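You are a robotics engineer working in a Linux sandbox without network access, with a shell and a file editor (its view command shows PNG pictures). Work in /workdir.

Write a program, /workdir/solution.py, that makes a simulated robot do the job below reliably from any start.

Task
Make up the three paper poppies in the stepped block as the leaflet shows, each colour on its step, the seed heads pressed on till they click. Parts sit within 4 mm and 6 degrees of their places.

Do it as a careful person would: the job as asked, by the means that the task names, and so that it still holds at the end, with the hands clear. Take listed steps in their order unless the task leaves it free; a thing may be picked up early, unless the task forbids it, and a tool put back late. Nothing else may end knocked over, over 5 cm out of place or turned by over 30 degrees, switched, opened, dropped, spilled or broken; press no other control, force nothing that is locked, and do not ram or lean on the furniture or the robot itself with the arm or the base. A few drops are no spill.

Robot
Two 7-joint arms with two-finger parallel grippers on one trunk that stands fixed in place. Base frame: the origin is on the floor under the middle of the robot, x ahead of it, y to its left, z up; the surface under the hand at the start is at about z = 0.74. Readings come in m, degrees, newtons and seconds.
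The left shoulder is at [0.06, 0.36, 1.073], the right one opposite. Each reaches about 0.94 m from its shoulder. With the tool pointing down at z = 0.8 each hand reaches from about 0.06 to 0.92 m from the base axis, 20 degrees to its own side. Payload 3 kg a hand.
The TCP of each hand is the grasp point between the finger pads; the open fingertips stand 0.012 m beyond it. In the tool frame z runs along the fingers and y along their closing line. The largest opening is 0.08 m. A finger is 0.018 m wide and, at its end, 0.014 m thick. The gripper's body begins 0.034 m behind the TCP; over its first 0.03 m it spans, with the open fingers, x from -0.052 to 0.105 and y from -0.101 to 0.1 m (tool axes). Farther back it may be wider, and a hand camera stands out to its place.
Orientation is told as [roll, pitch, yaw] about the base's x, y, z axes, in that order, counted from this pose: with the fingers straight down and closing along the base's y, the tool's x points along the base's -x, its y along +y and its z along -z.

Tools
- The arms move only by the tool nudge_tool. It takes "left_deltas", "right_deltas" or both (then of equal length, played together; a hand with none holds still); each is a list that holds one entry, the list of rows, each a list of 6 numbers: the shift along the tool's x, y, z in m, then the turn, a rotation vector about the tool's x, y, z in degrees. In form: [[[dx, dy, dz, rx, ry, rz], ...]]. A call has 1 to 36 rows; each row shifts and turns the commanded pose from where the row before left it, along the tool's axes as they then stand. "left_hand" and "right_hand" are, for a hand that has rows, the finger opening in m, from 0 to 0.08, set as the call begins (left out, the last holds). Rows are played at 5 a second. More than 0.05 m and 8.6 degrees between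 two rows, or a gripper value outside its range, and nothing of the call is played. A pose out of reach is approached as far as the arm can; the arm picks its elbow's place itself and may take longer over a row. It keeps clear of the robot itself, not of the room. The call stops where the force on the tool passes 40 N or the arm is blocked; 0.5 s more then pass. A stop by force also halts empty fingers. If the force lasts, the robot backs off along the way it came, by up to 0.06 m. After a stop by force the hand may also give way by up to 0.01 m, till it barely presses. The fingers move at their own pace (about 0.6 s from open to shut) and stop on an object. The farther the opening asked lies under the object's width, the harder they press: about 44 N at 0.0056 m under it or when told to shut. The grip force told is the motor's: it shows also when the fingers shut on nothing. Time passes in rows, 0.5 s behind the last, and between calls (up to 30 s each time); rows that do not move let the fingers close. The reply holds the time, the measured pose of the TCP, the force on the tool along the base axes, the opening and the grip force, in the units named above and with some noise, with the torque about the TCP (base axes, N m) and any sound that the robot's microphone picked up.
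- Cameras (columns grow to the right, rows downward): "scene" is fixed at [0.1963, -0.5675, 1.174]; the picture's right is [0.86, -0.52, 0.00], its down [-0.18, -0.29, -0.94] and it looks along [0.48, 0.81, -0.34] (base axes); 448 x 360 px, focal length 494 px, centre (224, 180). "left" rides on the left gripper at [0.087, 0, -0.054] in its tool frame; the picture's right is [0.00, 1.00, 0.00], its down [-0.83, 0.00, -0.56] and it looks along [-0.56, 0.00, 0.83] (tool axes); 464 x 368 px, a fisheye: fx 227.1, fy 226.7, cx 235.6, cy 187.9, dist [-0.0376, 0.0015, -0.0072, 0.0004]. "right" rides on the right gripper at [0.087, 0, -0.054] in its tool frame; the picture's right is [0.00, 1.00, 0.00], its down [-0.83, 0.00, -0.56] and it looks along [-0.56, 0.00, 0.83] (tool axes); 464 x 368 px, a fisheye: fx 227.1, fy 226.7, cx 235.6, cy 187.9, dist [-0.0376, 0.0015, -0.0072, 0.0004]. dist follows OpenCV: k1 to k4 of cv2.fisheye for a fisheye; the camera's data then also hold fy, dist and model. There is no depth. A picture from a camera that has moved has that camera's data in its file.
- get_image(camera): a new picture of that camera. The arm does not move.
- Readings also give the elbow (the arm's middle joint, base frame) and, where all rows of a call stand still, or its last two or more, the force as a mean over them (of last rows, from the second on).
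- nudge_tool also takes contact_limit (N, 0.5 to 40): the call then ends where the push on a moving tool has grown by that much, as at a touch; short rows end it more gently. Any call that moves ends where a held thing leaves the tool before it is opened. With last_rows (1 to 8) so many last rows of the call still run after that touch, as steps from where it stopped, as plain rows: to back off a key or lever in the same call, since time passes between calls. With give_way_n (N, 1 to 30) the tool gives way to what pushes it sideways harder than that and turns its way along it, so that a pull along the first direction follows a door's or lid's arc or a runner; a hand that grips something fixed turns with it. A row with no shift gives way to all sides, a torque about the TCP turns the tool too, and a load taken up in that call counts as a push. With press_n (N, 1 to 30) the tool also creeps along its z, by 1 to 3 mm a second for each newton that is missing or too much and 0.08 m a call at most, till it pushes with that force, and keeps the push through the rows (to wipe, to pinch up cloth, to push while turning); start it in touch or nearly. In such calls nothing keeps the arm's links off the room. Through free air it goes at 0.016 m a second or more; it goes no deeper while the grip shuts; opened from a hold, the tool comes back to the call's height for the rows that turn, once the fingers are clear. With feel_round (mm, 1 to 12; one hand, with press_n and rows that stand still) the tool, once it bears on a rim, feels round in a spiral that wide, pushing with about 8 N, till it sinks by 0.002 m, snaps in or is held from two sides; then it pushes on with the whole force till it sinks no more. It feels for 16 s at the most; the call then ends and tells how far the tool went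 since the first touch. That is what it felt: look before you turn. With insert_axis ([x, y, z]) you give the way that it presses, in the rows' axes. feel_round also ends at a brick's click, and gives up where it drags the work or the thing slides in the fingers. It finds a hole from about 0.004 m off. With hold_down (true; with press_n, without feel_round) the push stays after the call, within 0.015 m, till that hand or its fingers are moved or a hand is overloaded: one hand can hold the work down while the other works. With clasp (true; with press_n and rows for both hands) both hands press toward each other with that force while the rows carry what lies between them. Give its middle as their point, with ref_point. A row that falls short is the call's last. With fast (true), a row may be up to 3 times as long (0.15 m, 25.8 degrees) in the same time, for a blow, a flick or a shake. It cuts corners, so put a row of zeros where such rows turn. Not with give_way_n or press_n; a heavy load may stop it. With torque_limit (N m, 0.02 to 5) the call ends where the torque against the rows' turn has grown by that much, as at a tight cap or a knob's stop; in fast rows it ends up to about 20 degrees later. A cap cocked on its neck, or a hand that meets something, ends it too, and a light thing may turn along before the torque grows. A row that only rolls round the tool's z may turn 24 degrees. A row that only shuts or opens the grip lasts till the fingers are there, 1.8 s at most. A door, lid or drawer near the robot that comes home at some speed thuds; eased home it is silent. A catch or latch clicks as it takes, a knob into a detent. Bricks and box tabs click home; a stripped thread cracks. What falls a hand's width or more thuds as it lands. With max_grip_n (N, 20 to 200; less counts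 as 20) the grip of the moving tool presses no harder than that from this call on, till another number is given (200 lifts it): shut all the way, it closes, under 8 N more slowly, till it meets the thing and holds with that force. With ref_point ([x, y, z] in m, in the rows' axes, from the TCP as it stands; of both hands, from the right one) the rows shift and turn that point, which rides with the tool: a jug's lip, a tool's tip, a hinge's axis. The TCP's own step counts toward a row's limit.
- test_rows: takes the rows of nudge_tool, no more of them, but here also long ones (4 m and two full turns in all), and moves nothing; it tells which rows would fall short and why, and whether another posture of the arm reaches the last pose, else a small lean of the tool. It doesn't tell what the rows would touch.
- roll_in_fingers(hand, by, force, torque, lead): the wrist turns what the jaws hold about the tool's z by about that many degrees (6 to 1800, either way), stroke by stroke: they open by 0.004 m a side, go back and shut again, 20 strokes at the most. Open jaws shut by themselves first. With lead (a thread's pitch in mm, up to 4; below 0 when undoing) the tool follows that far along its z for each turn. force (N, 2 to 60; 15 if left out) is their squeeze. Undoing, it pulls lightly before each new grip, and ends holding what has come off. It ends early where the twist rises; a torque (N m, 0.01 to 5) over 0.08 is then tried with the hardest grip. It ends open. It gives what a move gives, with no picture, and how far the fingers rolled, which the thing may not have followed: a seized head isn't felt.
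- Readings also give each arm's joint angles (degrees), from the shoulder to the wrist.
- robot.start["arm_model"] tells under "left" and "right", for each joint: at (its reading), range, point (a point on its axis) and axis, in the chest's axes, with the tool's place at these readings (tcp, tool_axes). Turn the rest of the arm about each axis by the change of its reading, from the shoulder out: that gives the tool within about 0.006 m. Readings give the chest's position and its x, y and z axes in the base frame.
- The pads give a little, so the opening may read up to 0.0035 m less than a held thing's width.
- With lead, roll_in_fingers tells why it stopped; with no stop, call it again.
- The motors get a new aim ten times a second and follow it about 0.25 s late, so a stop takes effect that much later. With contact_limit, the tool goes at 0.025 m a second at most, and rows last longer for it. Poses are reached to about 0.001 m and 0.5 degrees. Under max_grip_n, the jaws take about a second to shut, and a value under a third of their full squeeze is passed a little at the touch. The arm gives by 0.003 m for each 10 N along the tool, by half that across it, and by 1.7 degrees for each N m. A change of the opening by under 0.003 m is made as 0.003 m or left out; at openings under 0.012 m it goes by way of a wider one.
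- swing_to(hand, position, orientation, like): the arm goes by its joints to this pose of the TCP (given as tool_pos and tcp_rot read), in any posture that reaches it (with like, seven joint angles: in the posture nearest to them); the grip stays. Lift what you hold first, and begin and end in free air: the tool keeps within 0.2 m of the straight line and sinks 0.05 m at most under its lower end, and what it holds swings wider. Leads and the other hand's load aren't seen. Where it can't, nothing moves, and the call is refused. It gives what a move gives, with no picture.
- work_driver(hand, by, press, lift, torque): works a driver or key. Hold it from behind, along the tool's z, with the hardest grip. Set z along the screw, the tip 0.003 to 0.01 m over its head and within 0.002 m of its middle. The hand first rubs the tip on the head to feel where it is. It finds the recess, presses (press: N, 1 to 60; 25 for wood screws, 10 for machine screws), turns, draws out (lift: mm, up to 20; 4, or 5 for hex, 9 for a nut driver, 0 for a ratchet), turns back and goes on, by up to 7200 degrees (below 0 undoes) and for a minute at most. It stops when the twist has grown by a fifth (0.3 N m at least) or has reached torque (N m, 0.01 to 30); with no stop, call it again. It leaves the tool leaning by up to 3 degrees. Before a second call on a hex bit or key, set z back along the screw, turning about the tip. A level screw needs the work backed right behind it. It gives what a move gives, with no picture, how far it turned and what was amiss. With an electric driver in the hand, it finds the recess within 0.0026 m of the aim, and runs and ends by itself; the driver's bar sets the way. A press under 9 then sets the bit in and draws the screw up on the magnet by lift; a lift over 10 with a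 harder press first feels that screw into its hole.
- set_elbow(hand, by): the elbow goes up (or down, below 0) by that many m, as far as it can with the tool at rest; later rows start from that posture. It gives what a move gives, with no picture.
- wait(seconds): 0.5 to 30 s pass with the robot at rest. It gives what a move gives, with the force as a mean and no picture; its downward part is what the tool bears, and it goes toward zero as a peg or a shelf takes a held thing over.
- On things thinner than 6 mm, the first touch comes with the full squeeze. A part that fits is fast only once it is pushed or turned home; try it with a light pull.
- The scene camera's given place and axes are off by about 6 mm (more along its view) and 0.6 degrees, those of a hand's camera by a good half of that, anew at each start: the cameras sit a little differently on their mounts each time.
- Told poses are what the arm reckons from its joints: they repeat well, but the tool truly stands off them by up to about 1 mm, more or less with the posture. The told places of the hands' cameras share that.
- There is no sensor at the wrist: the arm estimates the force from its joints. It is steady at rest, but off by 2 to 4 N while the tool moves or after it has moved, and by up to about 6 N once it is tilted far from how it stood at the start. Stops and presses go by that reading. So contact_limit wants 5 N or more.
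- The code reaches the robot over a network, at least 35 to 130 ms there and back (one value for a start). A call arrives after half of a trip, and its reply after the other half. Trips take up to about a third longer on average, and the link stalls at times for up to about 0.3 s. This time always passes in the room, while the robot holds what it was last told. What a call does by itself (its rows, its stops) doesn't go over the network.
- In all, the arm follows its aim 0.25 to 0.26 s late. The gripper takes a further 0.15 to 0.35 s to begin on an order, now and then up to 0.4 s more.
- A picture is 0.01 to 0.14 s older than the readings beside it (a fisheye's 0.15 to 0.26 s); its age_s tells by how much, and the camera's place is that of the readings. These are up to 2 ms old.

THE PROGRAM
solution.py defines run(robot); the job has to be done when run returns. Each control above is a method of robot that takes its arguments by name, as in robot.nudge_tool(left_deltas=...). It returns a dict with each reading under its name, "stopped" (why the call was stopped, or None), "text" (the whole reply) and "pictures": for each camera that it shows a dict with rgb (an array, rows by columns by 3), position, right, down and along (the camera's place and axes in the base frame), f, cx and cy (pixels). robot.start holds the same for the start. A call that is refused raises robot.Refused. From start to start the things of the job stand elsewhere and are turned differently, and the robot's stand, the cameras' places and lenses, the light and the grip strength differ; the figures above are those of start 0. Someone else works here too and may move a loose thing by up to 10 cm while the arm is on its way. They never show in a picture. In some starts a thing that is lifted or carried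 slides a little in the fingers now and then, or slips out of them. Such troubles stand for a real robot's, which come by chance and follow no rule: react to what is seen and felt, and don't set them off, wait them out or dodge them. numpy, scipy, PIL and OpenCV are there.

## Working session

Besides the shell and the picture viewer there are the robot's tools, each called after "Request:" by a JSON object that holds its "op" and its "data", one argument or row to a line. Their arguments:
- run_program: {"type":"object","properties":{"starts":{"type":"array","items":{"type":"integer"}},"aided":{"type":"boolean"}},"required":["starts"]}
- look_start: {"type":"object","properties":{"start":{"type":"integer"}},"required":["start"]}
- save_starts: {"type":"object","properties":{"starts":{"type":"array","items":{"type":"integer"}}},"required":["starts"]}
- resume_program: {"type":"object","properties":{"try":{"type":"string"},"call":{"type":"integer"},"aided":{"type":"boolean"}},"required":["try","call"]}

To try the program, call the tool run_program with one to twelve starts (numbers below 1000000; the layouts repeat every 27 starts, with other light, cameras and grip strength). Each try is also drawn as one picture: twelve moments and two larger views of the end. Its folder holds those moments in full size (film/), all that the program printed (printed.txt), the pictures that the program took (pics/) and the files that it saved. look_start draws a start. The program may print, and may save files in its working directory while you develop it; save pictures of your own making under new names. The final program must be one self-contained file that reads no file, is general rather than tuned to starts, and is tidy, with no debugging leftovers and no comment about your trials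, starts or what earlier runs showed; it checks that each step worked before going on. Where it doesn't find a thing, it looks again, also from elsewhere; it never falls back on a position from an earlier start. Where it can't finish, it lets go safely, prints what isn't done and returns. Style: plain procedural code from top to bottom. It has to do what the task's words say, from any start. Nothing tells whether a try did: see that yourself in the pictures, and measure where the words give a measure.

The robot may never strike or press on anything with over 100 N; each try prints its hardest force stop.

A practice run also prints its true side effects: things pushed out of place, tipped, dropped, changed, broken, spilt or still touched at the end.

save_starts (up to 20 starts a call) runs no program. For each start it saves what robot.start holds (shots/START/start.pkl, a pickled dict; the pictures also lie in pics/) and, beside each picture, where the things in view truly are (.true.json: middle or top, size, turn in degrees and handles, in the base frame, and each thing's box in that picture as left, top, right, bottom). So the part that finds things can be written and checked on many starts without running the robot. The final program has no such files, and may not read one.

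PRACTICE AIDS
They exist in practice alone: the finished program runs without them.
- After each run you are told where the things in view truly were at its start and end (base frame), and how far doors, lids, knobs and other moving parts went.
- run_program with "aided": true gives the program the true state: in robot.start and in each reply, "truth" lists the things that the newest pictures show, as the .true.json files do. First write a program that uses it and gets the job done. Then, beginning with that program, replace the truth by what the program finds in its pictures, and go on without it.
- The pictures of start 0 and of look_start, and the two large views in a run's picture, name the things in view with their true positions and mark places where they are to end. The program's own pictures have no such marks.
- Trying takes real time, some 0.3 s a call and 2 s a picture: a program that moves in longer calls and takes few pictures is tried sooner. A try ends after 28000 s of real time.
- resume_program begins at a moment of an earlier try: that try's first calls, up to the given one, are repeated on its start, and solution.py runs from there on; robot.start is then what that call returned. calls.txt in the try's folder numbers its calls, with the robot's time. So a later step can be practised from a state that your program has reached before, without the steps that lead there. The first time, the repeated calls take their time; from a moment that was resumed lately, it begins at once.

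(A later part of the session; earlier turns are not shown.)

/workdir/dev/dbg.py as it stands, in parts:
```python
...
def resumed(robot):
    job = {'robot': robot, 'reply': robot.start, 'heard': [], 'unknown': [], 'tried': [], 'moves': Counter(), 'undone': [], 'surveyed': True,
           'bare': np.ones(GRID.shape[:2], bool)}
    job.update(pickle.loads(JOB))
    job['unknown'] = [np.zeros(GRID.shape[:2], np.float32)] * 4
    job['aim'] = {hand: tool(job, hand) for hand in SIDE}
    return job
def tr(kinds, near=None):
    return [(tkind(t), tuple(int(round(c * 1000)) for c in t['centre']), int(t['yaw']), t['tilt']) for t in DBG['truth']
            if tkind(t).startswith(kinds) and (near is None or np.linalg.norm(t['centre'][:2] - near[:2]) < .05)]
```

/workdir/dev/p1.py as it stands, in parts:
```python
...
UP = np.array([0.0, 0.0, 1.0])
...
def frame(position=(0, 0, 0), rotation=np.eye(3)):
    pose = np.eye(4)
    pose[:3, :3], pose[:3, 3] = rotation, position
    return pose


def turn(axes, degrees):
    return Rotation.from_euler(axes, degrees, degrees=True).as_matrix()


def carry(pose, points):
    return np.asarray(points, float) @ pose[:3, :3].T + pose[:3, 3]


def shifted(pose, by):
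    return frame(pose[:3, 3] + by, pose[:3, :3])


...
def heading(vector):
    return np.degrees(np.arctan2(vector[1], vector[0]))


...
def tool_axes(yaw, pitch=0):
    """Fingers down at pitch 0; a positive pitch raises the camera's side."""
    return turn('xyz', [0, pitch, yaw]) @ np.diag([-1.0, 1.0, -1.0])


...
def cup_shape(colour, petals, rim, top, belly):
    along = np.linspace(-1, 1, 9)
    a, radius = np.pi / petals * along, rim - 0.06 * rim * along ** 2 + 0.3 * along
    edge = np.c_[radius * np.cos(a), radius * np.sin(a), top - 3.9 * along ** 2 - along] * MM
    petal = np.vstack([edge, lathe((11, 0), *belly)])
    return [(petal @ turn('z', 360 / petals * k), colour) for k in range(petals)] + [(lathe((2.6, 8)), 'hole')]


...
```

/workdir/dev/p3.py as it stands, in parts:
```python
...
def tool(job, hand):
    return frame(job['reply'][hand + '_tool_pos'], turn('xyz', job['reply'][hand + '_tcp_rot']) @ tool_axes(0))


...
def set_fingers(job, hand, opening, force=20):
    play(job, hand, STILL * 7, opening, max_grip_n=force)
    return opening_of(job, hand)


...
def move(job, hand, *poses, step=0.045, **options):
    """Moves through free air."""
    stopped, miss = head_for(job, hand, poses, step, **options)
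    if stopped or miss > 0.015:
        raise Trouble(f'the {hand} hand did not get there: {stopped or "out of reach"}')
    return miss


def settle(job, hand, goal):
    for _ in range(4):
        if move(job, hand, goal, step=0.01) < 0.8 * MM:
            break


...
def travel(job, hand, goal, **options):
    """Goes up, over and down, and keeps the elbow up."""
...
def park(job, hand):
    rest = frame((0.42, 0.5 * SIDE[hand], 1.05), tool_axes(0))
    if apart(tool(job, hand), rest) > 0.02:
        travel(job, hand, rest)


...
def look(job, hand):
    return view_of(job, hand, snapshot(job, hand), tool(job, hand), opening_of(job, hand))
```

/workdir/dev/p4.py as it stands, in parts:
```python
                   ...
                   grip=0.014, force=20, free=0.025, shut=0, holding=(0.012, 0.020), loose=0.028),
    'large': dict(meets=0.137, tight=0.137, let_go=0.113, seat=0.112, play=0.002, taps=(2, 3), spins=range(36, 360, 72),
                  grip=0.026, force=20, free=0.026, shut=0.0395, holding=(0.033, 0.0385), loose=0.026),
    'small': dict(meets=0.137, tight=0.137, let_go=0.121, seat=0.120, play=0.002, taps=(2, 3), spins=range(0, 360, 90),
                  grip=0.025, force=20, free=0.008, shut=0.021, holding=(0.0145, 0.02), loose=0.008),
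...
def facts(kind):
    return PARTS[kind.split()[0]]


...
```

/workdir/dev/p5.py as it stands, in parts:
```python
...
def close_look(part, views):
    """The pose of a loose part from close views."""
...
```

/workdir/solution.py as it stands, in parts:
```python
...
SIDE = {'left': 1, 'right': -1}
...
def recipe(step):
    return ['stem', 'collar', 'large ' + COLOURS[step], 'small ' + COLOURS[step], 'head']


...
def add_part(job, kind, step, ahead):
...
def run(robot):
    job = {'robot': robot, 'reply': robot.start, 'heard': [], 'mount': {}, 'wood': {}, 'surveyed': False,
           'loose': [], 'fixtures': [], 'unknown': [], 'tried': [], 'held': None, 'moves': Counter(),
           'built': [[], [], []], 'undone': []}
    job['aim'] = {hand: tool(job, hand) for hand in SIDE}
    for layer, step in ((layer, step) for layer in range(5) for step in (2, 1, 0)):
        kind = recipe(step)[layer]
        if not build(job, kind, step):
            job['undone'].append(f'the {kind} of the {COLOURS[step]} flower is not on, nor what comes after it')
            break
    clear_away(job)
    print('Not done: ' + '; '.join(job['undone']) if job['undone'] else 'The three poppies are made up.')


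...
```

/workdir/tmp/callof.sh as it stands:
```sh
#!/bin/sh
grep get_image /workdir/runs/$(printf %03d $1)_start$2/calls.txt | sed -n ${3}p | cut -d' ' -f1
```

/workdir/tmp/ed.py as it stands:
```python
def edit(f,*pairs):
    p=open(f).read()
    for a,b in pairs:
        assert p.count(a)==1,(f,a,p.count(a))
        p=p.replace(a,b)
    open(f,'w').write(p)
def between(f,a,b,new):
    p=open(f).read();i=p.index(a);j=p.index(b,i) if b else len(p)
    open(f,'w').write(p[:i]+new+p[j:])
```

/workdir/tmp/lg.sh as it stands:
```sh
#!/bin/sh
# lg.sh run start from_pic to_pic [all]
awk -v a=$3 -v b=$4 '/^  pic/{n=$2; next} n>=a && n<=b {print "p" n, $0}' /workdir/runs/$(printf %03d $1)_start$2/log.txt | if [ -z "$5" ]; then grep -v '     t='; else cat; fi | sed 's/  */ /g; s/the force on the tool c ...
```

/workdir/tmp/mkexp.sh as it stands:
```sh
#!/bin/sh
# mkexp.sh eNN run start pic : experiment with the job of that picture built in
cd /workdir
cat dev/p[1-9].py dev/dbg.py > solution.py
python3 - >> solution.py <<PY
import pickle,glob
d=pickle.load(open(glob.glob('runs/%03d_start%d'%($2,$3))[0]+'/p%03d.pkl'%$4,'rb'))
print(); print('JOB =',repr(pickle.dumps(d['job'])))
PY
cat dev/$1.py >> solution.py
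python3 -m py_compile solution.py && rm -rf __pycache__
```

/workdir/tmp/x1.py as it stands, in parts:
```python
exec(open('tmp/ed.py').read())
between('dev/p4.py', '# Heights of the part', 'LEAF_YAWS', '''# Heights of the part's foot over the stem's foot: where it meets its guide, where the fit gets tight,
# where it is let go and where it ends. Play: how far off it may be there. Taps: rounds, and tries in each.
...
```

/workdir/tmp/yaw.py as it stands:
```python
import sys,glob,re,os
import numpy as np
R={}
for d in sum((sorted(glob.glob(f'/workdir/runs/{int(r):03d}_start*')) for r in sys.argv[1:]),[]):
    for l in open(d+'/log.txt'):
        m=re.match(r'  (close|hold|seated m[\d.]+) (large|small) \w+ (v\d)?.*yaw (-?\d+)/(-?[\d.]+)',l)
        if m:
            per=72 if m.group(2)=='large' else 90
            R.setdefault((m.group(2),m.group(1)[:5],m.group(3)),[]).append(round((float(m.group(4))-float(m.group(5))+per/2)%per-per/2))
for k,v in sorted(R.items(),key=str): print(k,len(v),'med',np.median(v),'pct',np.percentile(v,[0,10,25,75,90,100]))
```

View /workdir/tmp/z.png

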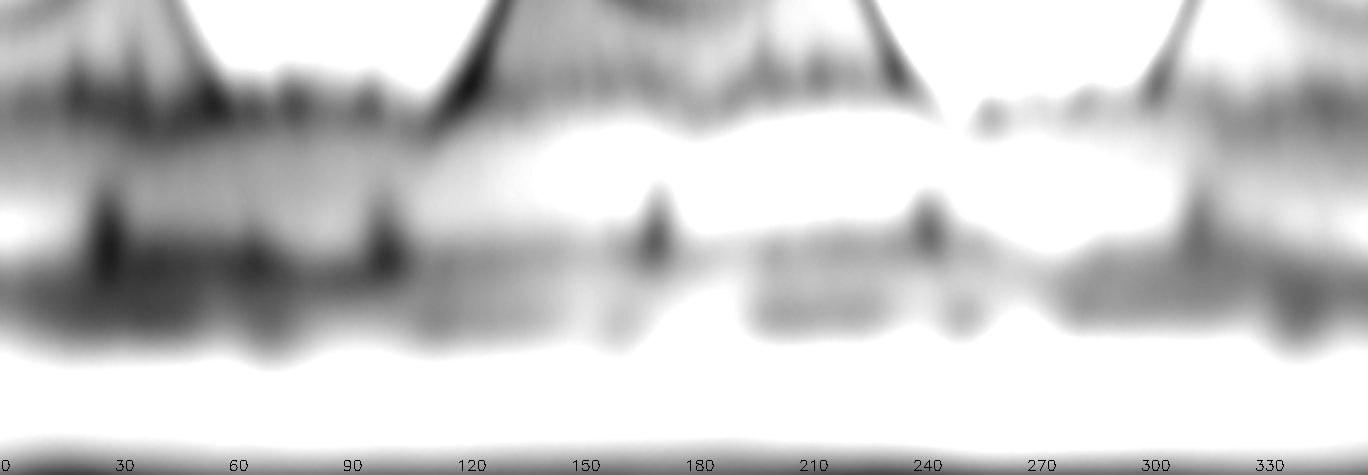

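```bash
cd /workdir; python3 - <<'E'
exec(open('tmp/ed.py').read())
edit('dev/p1.py',("turn('z', 360 / petals * k)","turn('z', -360 / petals * (k + 0.055))"))
edit('dev/p4.py',("spins=range(36, 360, 72)","spins=range(0, 360, 72)"),("spins=range(0, 360, 90)","spins=range(36, 360, 90)"))
E
cat > dev/e20.py <<'E'

def run(robot):
    job = resumed(robot); hand = 'left'
    park(job, 'right')
    for kind, per, rels in (('small yellow', 90, range(0, 90, 8)), ('large yellow', 72, range(0, 36, 6))):
        part = [p for p in job['loose'] if p['kind'] == kind][0]; how = facts(kind)
        P = part['pose']
        travel(job, hand, frame(P[:3, 3] + UP * .07, tool_axes(-45)), opening=how['free'], max_grip_n=20)
        for rel in rels:
            part['pose'] = P = close_look(part, [look(job, hand)]); y0 = tr(kind)[0][2]
            yaw = (y0 + rel + 90) % per - 90
            g = frame(carry(P, UP * (how['grip'] + .005)), tool_axes(yaw))
            move(job, hand, shifted(g, UP * .03)); move(job, hand, g, step=.01); settle(job, hand, g)
            w = set_fingers(job, hand, how['shut'])
            move(job, hand, shifted(g, UP * .02), step=.01); look(job, hand); y1 = tr(kind)[0][2]
            move(job, hand, shifted(g, UP * .001), step=.005); settle(job, hand, shifted(g, UP * .001))
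            set_fingers(job, hand, how['free'])
            move(job, hand, shifted(g, UP * .04), step=.015); look(job, hand)
            print(kind, 'rel', rel, 'est', round((heading(P[:3, 0]) - y0 + per / 2) % per - per / 2, 1), 'w', w, 'grip turn', y1 - y0, 'release turn', tr(kind)[0][2] - y1)
E
tmp/mkexp.sh e20 29 76 12
```

```text
(no output)
```

Request:
{"op": "resume_program", "data": {
  "try": "029_start76",
  "call": 26,
  "aided": true
}}

```text
start 76: the program ran to its end; ended at 383 s after 227 calls; force stops 0; side effects: none; picture: runs/036_start76/film.png
truly, at the start (base frame, m): stepped block middle [0.667, 0.28, 0.767], turned -90.0 degrees; poppy stem middle [0.808, 0.047, 0.814], turned -85.0 degrees; leaf collar middle [0.405, 0.313, 0.751], turned -100.0 degrees; large orange petal cup middle [0.672, 0.022, 0.754], turned -171.0 degrees; small orange petal cup middle [0.532, 0.354, 0.753], turned 159.0 degrees; poppy stem middle [0.812, -0.005, 0.814], turned -85.0 degrees; leaf collar middle [0.378, 0.091, 0.751], turned -86.0 degrees; large yellow petal cup middle [0.446, 0.51, 0.754], turned -113.0 degrees; small yellow petal cup middle [0.528, 0.237, 0.753], turned 130.0 degrees; poppy stem middle [0.816, -0.056, 0.814], turned -85.0 degrees; leaf collar middle [0.526, 0.144, 0.751], turned 34.0 degrees; large pink petal cup middle [0.77, 0.392, 0.754], turned -15.0 degrees; small pink petal cup middle [0.791, 0.295, 0.753], turned -173.0 degrees; seed head middle [0.665, -0.092, 0.749], turned 138.0 degrees; seed head middle [0.573, -0.079, 0.749], turned -66.0 degrees; seed head middle [0.806, -0.132, 0.749], turned 116.0 degrees
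truly, at the end (base frame, m): stepped block middle [0.667, 0.28, 0.767], turned -90.0 degrees; poppy stem middle [0.808, 0.047, 0.814], turned -85.0 degrees; leaf collar middle [0.405, 0.313, 0.751], turned -100.0 degrees; large orange petal cup middle [0.672, 0.022, 0.754], turned -171.0 degrees; small orange petal cup middle [0.532, 0.354, 0.753], turned 159.0 degrees; poppy stem middle [0.812, -0.005, 0.814], turned -85.0 degrees; leaf collar middle [0.378, 0.091, 0.751], turned -86.0 degrees; large yellow petal cup middle [0.445, 0.51, 0.754], turned -112.0 degrees; small yellow petal cup middle [0.524, 0.236, 0.753], turned 163.0 degrees; poppy stem middle [0.816, -0.056, 0.814], turned -85.0 degrees; leaf collar middle [0.526, 0.144, 0.751], turned 34.0 degrees; large pink petal cup middle [0.77, 0.392, 0.754], turned -15.0 degrees; small pink petal cup middle [0.791, 0.295, 0.753], turned -173.0 degrees; seed head middle [0.665, -0.092, 0.749], turned 138.0 degrees; seed head middle [0.573, -0.079, 0.749], turned -66.0 degrees; teal kit box lid flap middle [0.62, 0.81, 0.741], turned to 0.0 degrees (shut 90.0, open 0.0)
truly, parts that move: teal kit box lid flap turns from 90 (shut) to 0 (open) degrees: 0 at the start, 0 to 0 on the way, 0 at the end
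small yellow rel 0 est 1.2 w 0.0168 grip turn 0 release turn 15
small yellow rel 8 est 1.8 w 0.0164 grip turn -1 release turn 2
small yellow rel 16 est 0.6 w 0.0168 grip turn 0 release turn 0
small yellow rel 24 est 0.5 w 0.0164 grip turn 1 release turn -1
small yellow rel 32 est -0.0 w 0.0171 grip turn 1 release turn 16
small yellow rel 40 est 0.3 w 0.0164 grip turn 0 release turn 0
small yellow rel 48 est 1.3 w 0.0171 grip turn 1 release turn -2
small yellow rel 56 est 2.3 w 0.0168 grip turn -1 release turn 1
small yellow rel 64 est 1.8 w 0.0164 grip turn -2 release turn 2
small yellow rel 72 est 3.8 w 0.0164 grip turn 0 release turn 0
small yellow rel 80 est 1.9 w 0.0168 grip turn 1 release turn 0
small yellow rel 88 est 2.4 w 0.0168 grip turn 0 release turn 0
large yellow rel 0 est -0.9 w 0.0374 grip turn 0 release turn 0
large yellow rel 6 est -0.3 w 0.0367 grip turn 0 release turn 1
large yellow rel 12 est -0.4 w 0.036 grip turn 0 release turn 0
large yellow rel 18 est 0.2 w 0.0357 grip turn 0 release turn 1
large yellow rel 24 est -0.2 w 0.036 grip turn -1 release turn 0
large yellow rel 30 est 0.0 w 0.0367 grip turn 0 release turn 0
```

```bash
cd /workdir; tmp/lg.sh 35 76 0 200 | grep "seated.*small"; N=$(tmp/lg.sh 35 76 0 200 | grep "seated.*small pink" | cut -d' ' -f1 | tr -d p); W=170 tmp/lg.sh 35 76 $((N-1)) $N all | head -16; head -3 runs/035_start76/calls.txt; grep -c get_image runs/035_start76/calls.txt; grep get_image runs/035_start76/calls.txt | head -20 | tr '\n' ';'
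```

```text
p88 seated m0.87 small pink est-true [-1. -0.1 -0.5] tilt 0.0/0 yaw -90/-175.0
p93 seated m0.87 small yellow est-true [-0.4 -0.1 -0.5] tilt 0.0/0 yaw -90/81.0
p98 seated m0.92 small orange est-true [-0.8 -0.1 -0.5] tilt 0.0/0 yaw -90/174.0
p87 hold small pink m0.86 at [ 0.2 0.1 28.9] change [ 0.1 0.1 -0.9] 0.5deg est-true [-0.7 0.3 0.2] tilt 0.7/0 yaw 91/176.0
p87 mouth m0.96 [667.7 186.6 882.4] off nominal [0.8 0.7 0.4]
p87 t=743 l n=2 move [668.1 186.6 929.1] [0.0, -0.1, -43.3] F [-0.5, -0.4, 0.3] op 0.0168 
p87 t=744 l n=3 move [667.8 186.9 914.2] [0.0, -0.1, -43.3] F [-0.2, 0.1, 0.2] op 0.0168 
p87 t=745 l n=2 move [668.2 185.9 914.2] [0.0, -0.1, -43.3] F [0.0, -0.1, 0.2] op 0.0168 
p87 t=746 l n=2 move [667.5 186.9 914.4] [0.0, -0.1, -43.3] F [0.1, -0.6, 0.2] op 0.0168 
p87 t=747 l n=2 move [667.5 186.8 914.3] [0.0, -0.1, -43.3] F [0.0, -0.6, 0.3] op 0.0168 
p87 t=748 l n=6 slip_on [668.2 186.1 907.9] [0.0, -0.1, -43.3] F [0.3, -0.2, 0.8] op 0.0168 
p87 t=750 l n=5 feel_to [668.2 186. 895.2] [0.0, 0.0, -43.3] F [0.1, -0.6, 1.4] op 0.0171 
p87 feel short [ 0.5 -0.5 0.3]
p87 probe small True taps 1 off [0. 0.] err [-0.3 0.3 -0.1] z -16.2
p87 t=752 l n=7 set_fingers [668.2 186. 895.1] [0.0, 0.0, -43.3] F [0.3, -0.8, 1.3] op 0.0073 
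p87 t=754 l n=6 move [668. 186.4 940.6] [0.0, -0.1, -43.3] F [0.4, -0.4, 1.3] op 0.0073 
p88 seated m0.87 small pink est-true [-1. -0.1 -0.5] tilt 0.0/0 yaw -90/-175.0
p88 TAKE small yellow at [526.7 235.4 739.7] build=True [(4.0, 'l', -30, 0), (4.0, 'l', -15, 0), (3.9, 'l', 0, 0)]
p88 t=757 l n=7 move [ 526.3 235.3 1029.5] [0.2, -0.2, -30.3] F [-0.1, 0.8, 0.9] op 0.0073 
1 2.9 s nudge_tool
2 4.5 s nudge_tool
3 4.6 s get_image
137
3 4.6 s get_image;5 7.0 s get_image;7 9.9 s get_image;9 15.6 s get_image;11 18.1 s get_image;13 23.7 s get_image;15 26.2 s get_image;19 33.9 s get_image;21 36.3 s get_image;24 43.1 s get_image;26 48.8 s get_image;29 55.7 s get_image;39 78.3 s get_image;42 85.0 s get_image;51 104.8 s get_image;58 118.8 s get_image;61 122.3 s get_image;63 125.1 s get_image;66 132.1 s get_image;68 134.8 s get_image;
```

```bash
cd /workdir; cat > dev/e21.py <<'E'

def run(robot):
    job = resumed(robot); hand = 'left'
    g = shifted(tool(job, hand), -UP * .046)
    def yaws():
        look(job, hand)
        return {t[0].split()[0]: t[2] for t in tr(('small pink', 'large pink', 'stem', 'collar'), g[:3, 3])}
    y0 = yaws(); print(y0, tr('small pink'), g[:3, 3])
    for shut, dz, free in ((.021, .001, .008), (.021, -.0005, .008), (.0195, .001, .008), (.021, .001, .013), (.0195, -.0005, .013)):
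        out = []
        for k in range(9):
            G = frame(g[:3, 3], turn('z', 11 * k - 44) @ g[:3, :3])
            move(job, hand, shifted(G, UP * .02), opening=.008); move(job, hand, G, step=.008); settle(job, hand, G)
            w = set_fingers(job, hand, shut); z = tool(job, hand)[2, 3]
            move(job, hand, shifted(job['aim'][hand], UP * .006), step=.01)
            move(job, hand, shifted(job['aim'][hand], UP * (z + dz - tool(job, hand)[2, 3])), step=.004); e = tool(job, hand)[2, 3] - z
            set_fingers(job, hand, free)
            move(job, hand, shifted(G, UP * .045), step=.02); y1 = yaws()
            out.append('/'.join(str((y1[n] - y0[n] + 180) % 360 - 180) if n in y0 and n in y1 else '?' for n in ('small', 'large', 'collar')) + '(%.1f)' % (e * 1000)); y0 = y1
        print(shut, dz, free, w, ' '.join(out))
E
tmp/mkexp.sh e21 35 76 88; tmp/callof.sh 35 76 103
```

```text
441
```

Request:
{"op": "resume_program", "data": {
  "try": "035_start76",
  "call": 441,
  "aided": true
}}

```text
start 76: the program ran to its end; ended at 1305 s after 406 calls; force stops 0; side effects: none; picture: runs/037_start76/film.png
truly, at the start (base frame, m): stepped block middle [0.667, 0.28, 0.767], turned -90.0 degrees; poppy stem middle [0.808, 0.047, 0.814], turned -85.0 degrees; leaf collar middle [0.405, 0.313, 0.751], turned -100.0 degrees; large orange petal cup middle [0.672, 0.022, 0.754], turned -171.0 degrees; small orange petal cup middle [0.532, 0.354, 0.753], turned 159.0 degrees; poppy stem middle [0.812, -0.005, 0.814], turned -85.0 degrees; leaf collar middle [0.378, 0.091, 0.751], turned -86.0 degrees; large yellow petal cup middle [0.446, 0.51, 0.754], turned -113.0 degrees; small yellow petal cup middle [0.528,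 0.237, 0.753], turned 130.0 degrees; poppy stem middle [0.816, -0.056, 0.814], turned -85.0 degrees; leaf collar middle [0.526, 0.144, 0.751], turned 34.0 degrees; large pink petal cup middle [0.77, 0.392, 0.754], turned -15.0 degrees; small pink petal cup middle [0.791, 0.295, 0.753], turned -173.0 degrees; seed head middle [0.665, -0.092, 0.749], turned 138.0 degrees; seed head middle [0.573, -0.079, 0.749], turned -66.0 degrees; seed head middle [0.806, -0.132, 0.749], turned 116.0 degrees
truly, at the end (base frame, m): stepped block middle [0.667, 0.28, 0.767], turned -90.0 degrees; poppy stem middle [0.668, 0.186, 0.814], turned -85.0 degrees; leaf collar middle [0.67, 0.28, 0.88], turned -141.0 degrees; large orange petal cup middle [0.672, 0.022, 0.754], turned -171.0 degrees; small orange petal cup middle [0.532, 0.354, 0.753], turned 159.0 degrees; poppy stem middle [0.667, 0.28, 0.826], turned -71.0 degrees; leaf collar middle [0.668, 0.186, 0.807], turned -70.0 degrees; large yellow petal cup middle [0.446, 0.51, 0.754], turned -113.0 degrees; small yellow petal cup middle [0.528, 0.237, 0.753], turned 130.0 degrees; poppy stem middle [0.667, 0.374, 0.839], turned -84.0 degrees; leaf collar middle [0.526, 0.144, 0.751], turned 34.0 degrees; large pink petal cup middle [0.585, 0.508, 0.754], turned -16.0 degrees; small pink petal cup middle [0.512, 0.627, 0.753], turned -173.0 degrees; seed head middle [0.41, -0.255, 0.749], turned -120.0 degrees; seed head middle [0.429, -0.143, 0.749], turned -49.0 degrees; seed head middle [0.604, -0.115, 0.749], turned -82.0 degrees
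{'stem': -85, 'collar': -70} [('small pink', (512, 627, 753), -173, 0)] [0.7 0.2 0.9]
0.021 0.001 0.008 0.0213 ?/?/0(1.1) ?/?/0(0.6) ?/?/0(1.8) ?/?/0(0.9) ?/?/0(0.8) ?/?/0(1.8) ?/?/0(0.3) ?/?/0(1.0) ?/?/0(-0.1)
0.021 -0.0005 0.008 0.021 ?/?/0(-0.7) ?/?/0(-0.4) ?/?/0(-0.9) ?/?/0(-0.2) ?/?/0(-0.3) ?/?/0(-0.4) ?/?/0(-1.0) ?/?/0(-0.6) ?/?/0(-0.9)
0.0195 0.001 0.008 0.0192 ?/?/0(1.2) ?/?/0(0.9) ?/?/0(1.6) ?/?/0(1.0) ?/?/0(1.2) ?/?/0(1.4) ?/?/0(0.2) ?/?/0(1.1) ?/?/0(1.3)
0.021 0.001 0.013 0.021 ?/?/0(1.0) ?/?/0(1.1) ?/?/0(0.6) ?/?/0(0.8) ?/?/0(1.5) ?/?/0(1.8) ?/?/0(1.5) ?/?/0(1.5) ?/?/0(0.7)
0.0195 -0.0005 0.013 0.0199 ?/?/0(-0.7) ?/?/0(0.3) ?/?/0(-0.5) ?/?/0(-0.4) ?/?/0(-0.3) ?/?/0(-0.5) ?/?/0(-0.6) ?/?/0(-0.5) ?/?/0(-0.5)
```

```bash
cd /workdir; python3 - <<'E'
s=open('dev/e21.py').read()
s=s.replace("    job = resumed(robot); hand = 'left'\n","""    job = {'robot': robot, 'reply': robot.start, 'heard': [], 'mount': {}, 'wood': {}, 'surveyed': False,
           'loose': [], 'fixtures': [], 'unknown': [], 'tried': [], 'held': None, 'moves': Counter(),
           'built': [[], [], []], 'undone': []}
    job['aim'] = {hand: tool(job, hand) for hand in SIDE}; hand = 'left'
    for kind in recipe(2)[:4]: add_part(job, kind, 2, False)
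""")
open('dev/e21.py','w').write(s)
E
cat dev/p[1-9].py dev/dbg.py dev/e21.py > solution.py
```

```text
(no output)
```

Request:
{"op": "run_program", "data": {
  "starts": [0],
  "aided": true
}}

```text
start 0: the program ran to its end; ended at 941 s after 606 calls; force stops 0; side effects: none; picture: runs/038_start0/film.png
truly, at the start (base frame, m): stepped block middle [0.649, 0.236, 0.767], turned -93.0 degrees; poppy stem middle [0.783, 0.013, 0.814], turned -85.0 degrees; leaf collar middle [0.482, 0.094, 0.751], turned -173.0 degrees; large orange petal cup middle [0.643, 0.011, 0.754], turned 101.0 degrees; small orange petal cup middle [0.758, 0.451, 0.753], turned -163.0 degrees; poppy stem middle [0.787, -0.038, 0.814], turned -85.0 degrees; leaf collar middle [0.545, 0.006, 0.751], turned 119.0 degrees; large yellow petal cup middle [0.441, 0.45, 0.754], turned 124.0 degrees; small yellow petal cup middle [0.538, 0.256, 0.753], turned 4.0 degrees; poppy stem middle [0.792, -0.09, 0.814], turned -85.0 degrees; leaf collar middle [0.408, 0.226, 0.751], turned 86.0 degrees; large pink petal cup middle [0.647, 0.482, 0.754], turned 48.0 degrees; small pink petal cup middle [0.766, 0.222, 0.753], turned -37.0 degrees; seed head middle [0.523, 0.334, 0.749], turned 15.0 degrees; seed head middle [0.505, 0.157, 0.749], turned 93.0 degrees; seed head middle [0.551, -0.087, 0.749], turned -5.0 degrees
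truly, at the end (base frame, m): stepped block middle [0.649, 0.236, 0.767], turned -93.0 degrees; poppy stem middle [0.644, 0.144, 0.815], turned -94.0 degrees; leaf collar middle [0.482, 0.094, 0.751], turned -173.0 degrees; large orange petal cup middle [0.643, 0.011, 0.754], turned 101.0 degrees; small orange petal cup middle [0.758, 0.451, 0.753], turned -163.0 degrees; poppy stem middle [0.787, -0.038, 0.814], turned -85.0 degrees; leaf collar middle [0.545, 0.006, 0.751], turned 119.0 degrees; large yellow petal cup middle [0.441, 0.45, 0.754], turned 124.0 degrees; small yellow petal cup middle [0.538, 0.256, 0.753], turned 4.0 degrees; poppy stem middle [0.792, -0.09, 0.814], turned -85.0 degrees; leaf collar middle [0.645, 0.144, 0.807], turned 105.0 degrees; large pink petal cup middle [0.644, 0.147, 0.873], turned 52.0 degrees; small pink petal cup middle [0.647, 0.173, 0.888], turned -43.0 degrees; seed head middle [0.523, 0.334, 0.749], turned 15.0 degrees; seed head middle [0.505, 0.157, 0.749], turned 93.0 degrees; seed head middle [0.551, -0.087, 0.749], turned -5.0 degrees
{'stem': -90, 'collar': 108, 'large': 54, 'small': -62} [('small pink', (644, 143, 879), -62, 0)] [0.6 0.1 0.9]
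0.021 0.001 0.008 0.0163 0/0/0(0.5) 0/0/0(0.9) 0/0/0(1.4) 1/0/0(1.1) 0/0/0(0.7) 12/1/0(1.0) -1/0/0(1.0) -1/0/0(0.3) -1/0/0(0.2)
0.021 -0.0005 0.008 0.0168 -21/-16/-1(0.0) 0/1/0(-0.5) 0/0/0(-0.3) 0/0/0(-0.4) -1/0/0(-0.8) -1/1/1(-0.4) 0/-1/0(-0.1) 0/1/0(-0.3) -1/0/0(-0.5)
0.0195 0.001 0.008 0.0156 0/1/0(1.6) 1/0/0(1.4) -1/0/0(1.3) 1/0/0(0.4) -1/0/0(1.1) 0/0/0(1.5) 0/0/0(1.3) 0/0/0(0.5) -1/-1/0(0.5)
0.021 0.001 0.013 0.0168 0/0/0(0.8) 10/0/0(1.2) 2/0/0(1.2) 2/0/0(1.0) 3/0/-1(1.3) 8/0/0(1.4) 8/0/0(0.5) 4/0/1(1.2) 0/-2/-1(0.7)
0.0195 -0.0005 0.013 0.0197 -53/-21/-8(-0.4) 0/4/0(-0.8) -6/1/1(-1.1) -3/2/2(0.0) 10/8/2(-0.7) 19/3/1(-0.3) 4/-1/0(-0.7) 25/18/1(-0.6) 1/-1/-1(-0.7)
```

```bash
cd /workdir; python3 - <<'E'
s=open('dev/e21.py').read()
s=s.replace("((.021, .001, .008), (.021, -.0005, .008), (.0195, .001, .008), (.021, .001, .013), (.0195, -.0005, .013))","((.020, .001, .005), (.020, 0, .005), (.019, .0007, .005), (.020, .001, .005), (.020, 0, .005), (.019, .0007, .005))")
s=s.replace("opening=.008","opening=.005").replace("11 * k - 44","(11 * k - 44) * (-1) ** n").replace("for shut, dz, free in (","for n, (shut, dz, free) in enumerate((").replace(", .005)):",", .005))):").replace("for n in ('small', 'large', 'collar')","for n in ('small', 'large', 'collar')").replace("+ '(%.1f)' % (e * 1000)","+ '(%.1f,%.0f)' % (e * 1000, w * 1e4)")
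open('dev/e21.py','w').write(s)
E
cat dev/p[1-9].py dev/dbg.py dev/e21.py > solution.py; python3 -m py_compile solution.py; rm -rf __pycache__; tail -16 solution.py
```

```text
    def yaws():
        look(job, hand)
        return {t[0].split()[0]: t[2] for t in tr(('small pink', 'large pink', 'stem', 'collar'), g[:3, 3])}
    y0 = yaws(); print(y0, tr('small pink'), g[:3, 3])
    for n, (shut, dz, free) in enumerate(((.020, .001, .005), (.020, 0, .005), (.019, .0007, .005), (.020, .001, .005), (.020, 0, .005), (.019, .0007, .005))):
        out = []
        for k in range(9):
            G = frame(g[:3, 3], turn('z', (11 * k - 44) * (-1) ** n) @ g[:3, :3])
            move(job, hand, shifted(G, UP * .02), opening=.005); move(job, hand, G, step=.008); settle(job, hand, G)
            w = set_fingers(job, hand, shut); z = tool(job, hand)[2, 3]
            move(job, hand, shifted(job['aim'][hand], UP * .006), step=.01)
            move(job, hand, shifted(job['aim'][hand], UP * (z + dz - tool(job, hand)[2, 3])), step=.004); e = tool(job, hand)[2, 3] - z
            set_fingers(job, hand, free)
            move(job, hand, shifted(G, UP * .045), step=.02); y1 = yaws()
            out.append('/'.join(str((y1[n] - y0[n] + 180) % 360 - 180) if n in y0 and n in y1 else '?' for n in ('small', 'large', 'collar')) + '(%.1f,%.0f)' % (e * 1000, w * 1e4)); y0 = y1
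        print(shut, dz, free, w, ' '.join(out))
```

Request:
{"op": "run_program", "data": {
  "starts": [3],
  "aided": true
}}

```text
start 3: the program crashed; ended at 215 s after 147 calls; force stops 0; side effects: none; picture: runs/039_start3/film.png
truly, at the start (base frame, m): stepped block middle [0.673, 0.23, 0.767], turned -83.0 degrees; poppy stem middle [0.835, 0.061, 0.814], turned -85.0 degrees; leaf collar middle [0.529, 0.2, 0.751], turned 72.0 degrees; large orange petal cup middle [0.559, -0.118, 0.754], turned -38.0 degrees; small orange petal cup middle [0.815, 0.207, 0.753], turned 93.0 degrees; poppy stem middle [0.84, 0.009, 0.814], turned -85.0 degrees; leaf collar middle [0.696, 0.439, 0.751], turned -177.0 degrees; large yellow petal cup middle [0.39, 0.405, 0.754], turned 47.0 degrees; small yellow petal cup middle [0.686, -0.108, 0.753], turned -57.0 degrees; poppy stem middle [0.845, -0.043, 0.814], turned -85.0 degrees; leaf collar middle [0.355, 0.188, 0.751], turned 10.0 degrees; large pink petal cup middle [0.581, 0.499, 0.754], turned 108.0 degrees; small pink petal cup middle [0.553, 0.349, 0.753], turned 17.0 degrees; seed head middle [0.685, 0.03, 0.749], turned -45.0 degrees; seed head middle [0.76, -0.037, 0.749], turned 55.0 degrees; seed head middle [0.578, 0.083, 0.749], turned -143.0 degrees
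truly, at the end (base frame, m): stepped block middle [0.673, 0.23, 0.767], turned -83.0 degrees; poppy stem middle [0.685, 0.137, 0.814], turned -124.0 degrees; leaf collar middle [0.685, 0.138, 0.807], turned 115.0 degrees; large orange petal cup middle [0.559, -0.118, 0.754], turned -38.0 degrees; small orange petal cup middle [0.815, 0.207, 0.753], turned 93.0 degrees; poppy stem middle [0.84, 0.009, 0.814], turned -85.0 degrees; leaf collar middle [0.696, 0.439, 0.751], turned -177.0 degrees; large yellow petal cup middle [0.39, 0.405, 0.754], turned 47.0 degrees; small yellow petal cup middle [0.686, -0.108, 0.753], turned -57.0 degrees; poppy stem middle [0.845, -0.043, 0.814], turned -85.0 degrees; leaf collar middle [0.355, 0.188, 0.751], turned 10.0 degrees; large pink petal cup middle [0.547, 0.575, 0.755], turned 105.0 degrees; small pink petal cup middle [0.553, 0.349, 0.753], turned 17.0 degrees; seed head middle [0.685, 0.03, 0.749], turned -45.0 degrees; seed head middle [0.76, -0.037, 0.749], turned 55.0 degrees; seed head middle [0.578, 0.083, 0.749], turned -143.0 degrees
Traceback (most recent call last):
  File "solution.py", line 1368, in run
    for kind in recipe(2)[:4]: add_part(job, kind, 2, False)
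                               ~~~~~~~~^^^^^^^^^^^^^^^^^^^^^
  File "solution.py", line 1227, in add_part
    fetch(job, kind, step)
    ~~~~~^^^^^^^^^^^^^^^^^
  File "solution.py", line 965, in fetch
    take_up(job, part, rated, True)
    ~~~~~~~^^^^^^^^^^^^^^^^^^^^^^^^
  File "solution.py", line 1295, in g
    r = f(*a, **k)
  File "solution.py", line 893, in take_up
    part['pose'] = close_look(part, views)
                   ~~~~~~~~~~^^^^^^^^^^^^^
  File "solution.py", line 1295, in g
    r = f(*a, **k)
  File "solution.py", line 862, in close_look
    raise Trouble(f'the {kind} is not where it was')
<run_path>.Trouble: the large pink is not where it was
```

```bash
cd /workdir; sed -i 's/add_part(job, kind, 2, False)/build(job, kind, 2)/' dev/e21.py; cat dev/p[1-9].py dev/dbg.py dev/e21.py > solution.py
```

```text
(no output)
```

Request:
{"op": "run_program", "data": {
  "starts": [3],
  "aided": true
}}

```text
start 3: the program ran to its end; ended at 1107 s after 709 calls; force stops 0; side effects: none; picture: runs/040_start3/film.png
truly, at the start (base frame, m): stepped block middle [0.673, 0.23, 0.767], turned -83.0 degrees; poppy stem middle [0.835, 0.061, 0.814], turned -85.0 degrees; leaf collar middle [0.529, 0.2, 0.751], turned 72.0 degrees; large orange petal cup middle [0.559, -0.118, 0.754], turned -38.0 degrees; small orange petal cup middle [0.815, 0.207, 0.753], turned 93.0 degrees; poppy stem middle [0.84, 0.009, 0.814], turned -85.0 degrees; leaf collar middle [0.696, 0.439, 0.751], turned -177.0 degrees; large yellow petal cup middle [0.39, 0.405, 0.754], turned 47.0 degrees; small yellow petal cup middle [0.686, -0.108, 0.753], turned -57.0 degrees; poppy stem middle [0.845, -0.043, 0.814], turned -85.0 degrees; leaf collar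 middle [0.355, 0.188, 0.751], turned 10.0 degrees; large pink petal cup middle [0.581, 0.499, 0.754], turned 108.0 degrees; small pink petal cup middle [0.553, 0.349, 0.753], turned 17.0 degrees; seed head middle [0.685, 0.03, 0.749], turned -45.0 degrees; seed head middle [0.76, -0.037, 0.749], turned 55.0 degrees; seed head middle [0.578, 0.083, 0.749], turned -143.0 degrees
truly, at the end (base frame, m): stepped block middle [0.673, 0.23, 0.767], turned -83.0 degrees; poppy stem middle [0.685, 0.137, 0.814], turned -123.0 degrees; leaf collar middle [0.529, 0.2, 0.751], turned 72.0 degrees; large orange petal cup middle [0.559, -0.118, 0.754], turned -38.0 degrees; small orange petal cup middle [0.463, 0.075, 0.753], turned 4.0 degrees; poppy stem middle [0.84, 0.009, 0.814], turned -85.0 degrees; leaf collar middle [0.685, 0.137, 0.807], turned 117.0 degrees; large yellow petal cup middle [0.39, 0.405, 0.754], turned 47.0 degrees; small yellow petal cup middle [0.686, -0.108, 0.753], turned -57.0 degrees; poppy stem middle [0.845, -0.043, 0.814], turned -85.0 degrees; leaf collar middle [0.355, 0.188, 0.751], turned 10.0 degrees; large pink petal cup middle [0.685, 0.137, 0.872], turned 42.0 degrees; small pink petal cup middle [0.685, 0.137, 0.879], turned -79.0 degrees; seed head middle [0.446, -0.032, 0.749], turned -110.0 degrees; seed head middle [0.76, -0.037, 0.749], turned 55.0 degrees; seed head middle [0.586, 0.027, 0.749], turned 100.0 degrees
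stem: the head is not where it was
{'stem': -123, 'collar': 117, 'large': 63, 'small': -48} [('small pink', (685, 136, 879), -48, 0)] [0.7 0.1 0.9]
0.02 0.001 0.005 0.0162 0/0/0(0.9,162) 0/0/0(0.9,165) 1/0/0(2.1,168) 0/0/0(1.1,159) 0/0/0(1.2,162) 0/0/0(0.7,165) 0/0/0(1.2,162) -1/0/0(0.7,162) 12/1/0(0.9,162)
0.02 0 0.005 0.0162 0/0/0(-0.1,162) 0/0/0(-0.1,165) 0/0/0(0.4,168) -1/-1/0(0.3,162) 0/1/0(0.3,159) -2/0/0(0.1,168) 0/-1/0(0.1,165) 0/0/0(0.8,162) 1/1/0(0.0,162)
0.019 0.0007 0.005 0.0162 0/0/0(1.0,159) 0/0/0(0.8,153) 0/0/0(0.8,159) 0/0/0(1.2,162) 0/0/0(0.8,156) 0/0/0(0.5,156) -12/-1/0(1.1,162) 0/0/0(0.8,159) -15/0/0(1.2,162)
0.02 0.001 0.005 0.0165 0/-1/0(1.0,162) -7/0/0(1.1,165) 0/0/0(0.8,165) 0/0/0(0.9,162) -1/0/0(1.6,162) 0/0/0(0.8,168) 0/0/0(1.1,165) 0/0/0(1.0,159) 0/0/0(1.5,165)
0.02 0 0.005 0.0165 1/2/0(-0.6,165) 0/0/0(-0.1,159) 0/-1/0(0.5,162) -15/-20/0(-0.1,165) -1/-2/0(0.1,162) 0/1/0(0.5,165) 0/0/0(-0.2,162) 0/-1/0(-0.2,162) -1/0/0(0.5,165)
0.019 0.0007 0.005 0.0156 -1/0/0(0.5,159) 0/0/0(0.8,159) 0/0/0(-0.1,156) 0/0/0(0.9,156) 0/0/0(1.2,162) 0/-1/0(0.3,156) 0/0/0(0.7,156) 11/1/0(0.9,159) 0/1/0(0.3,156)
```

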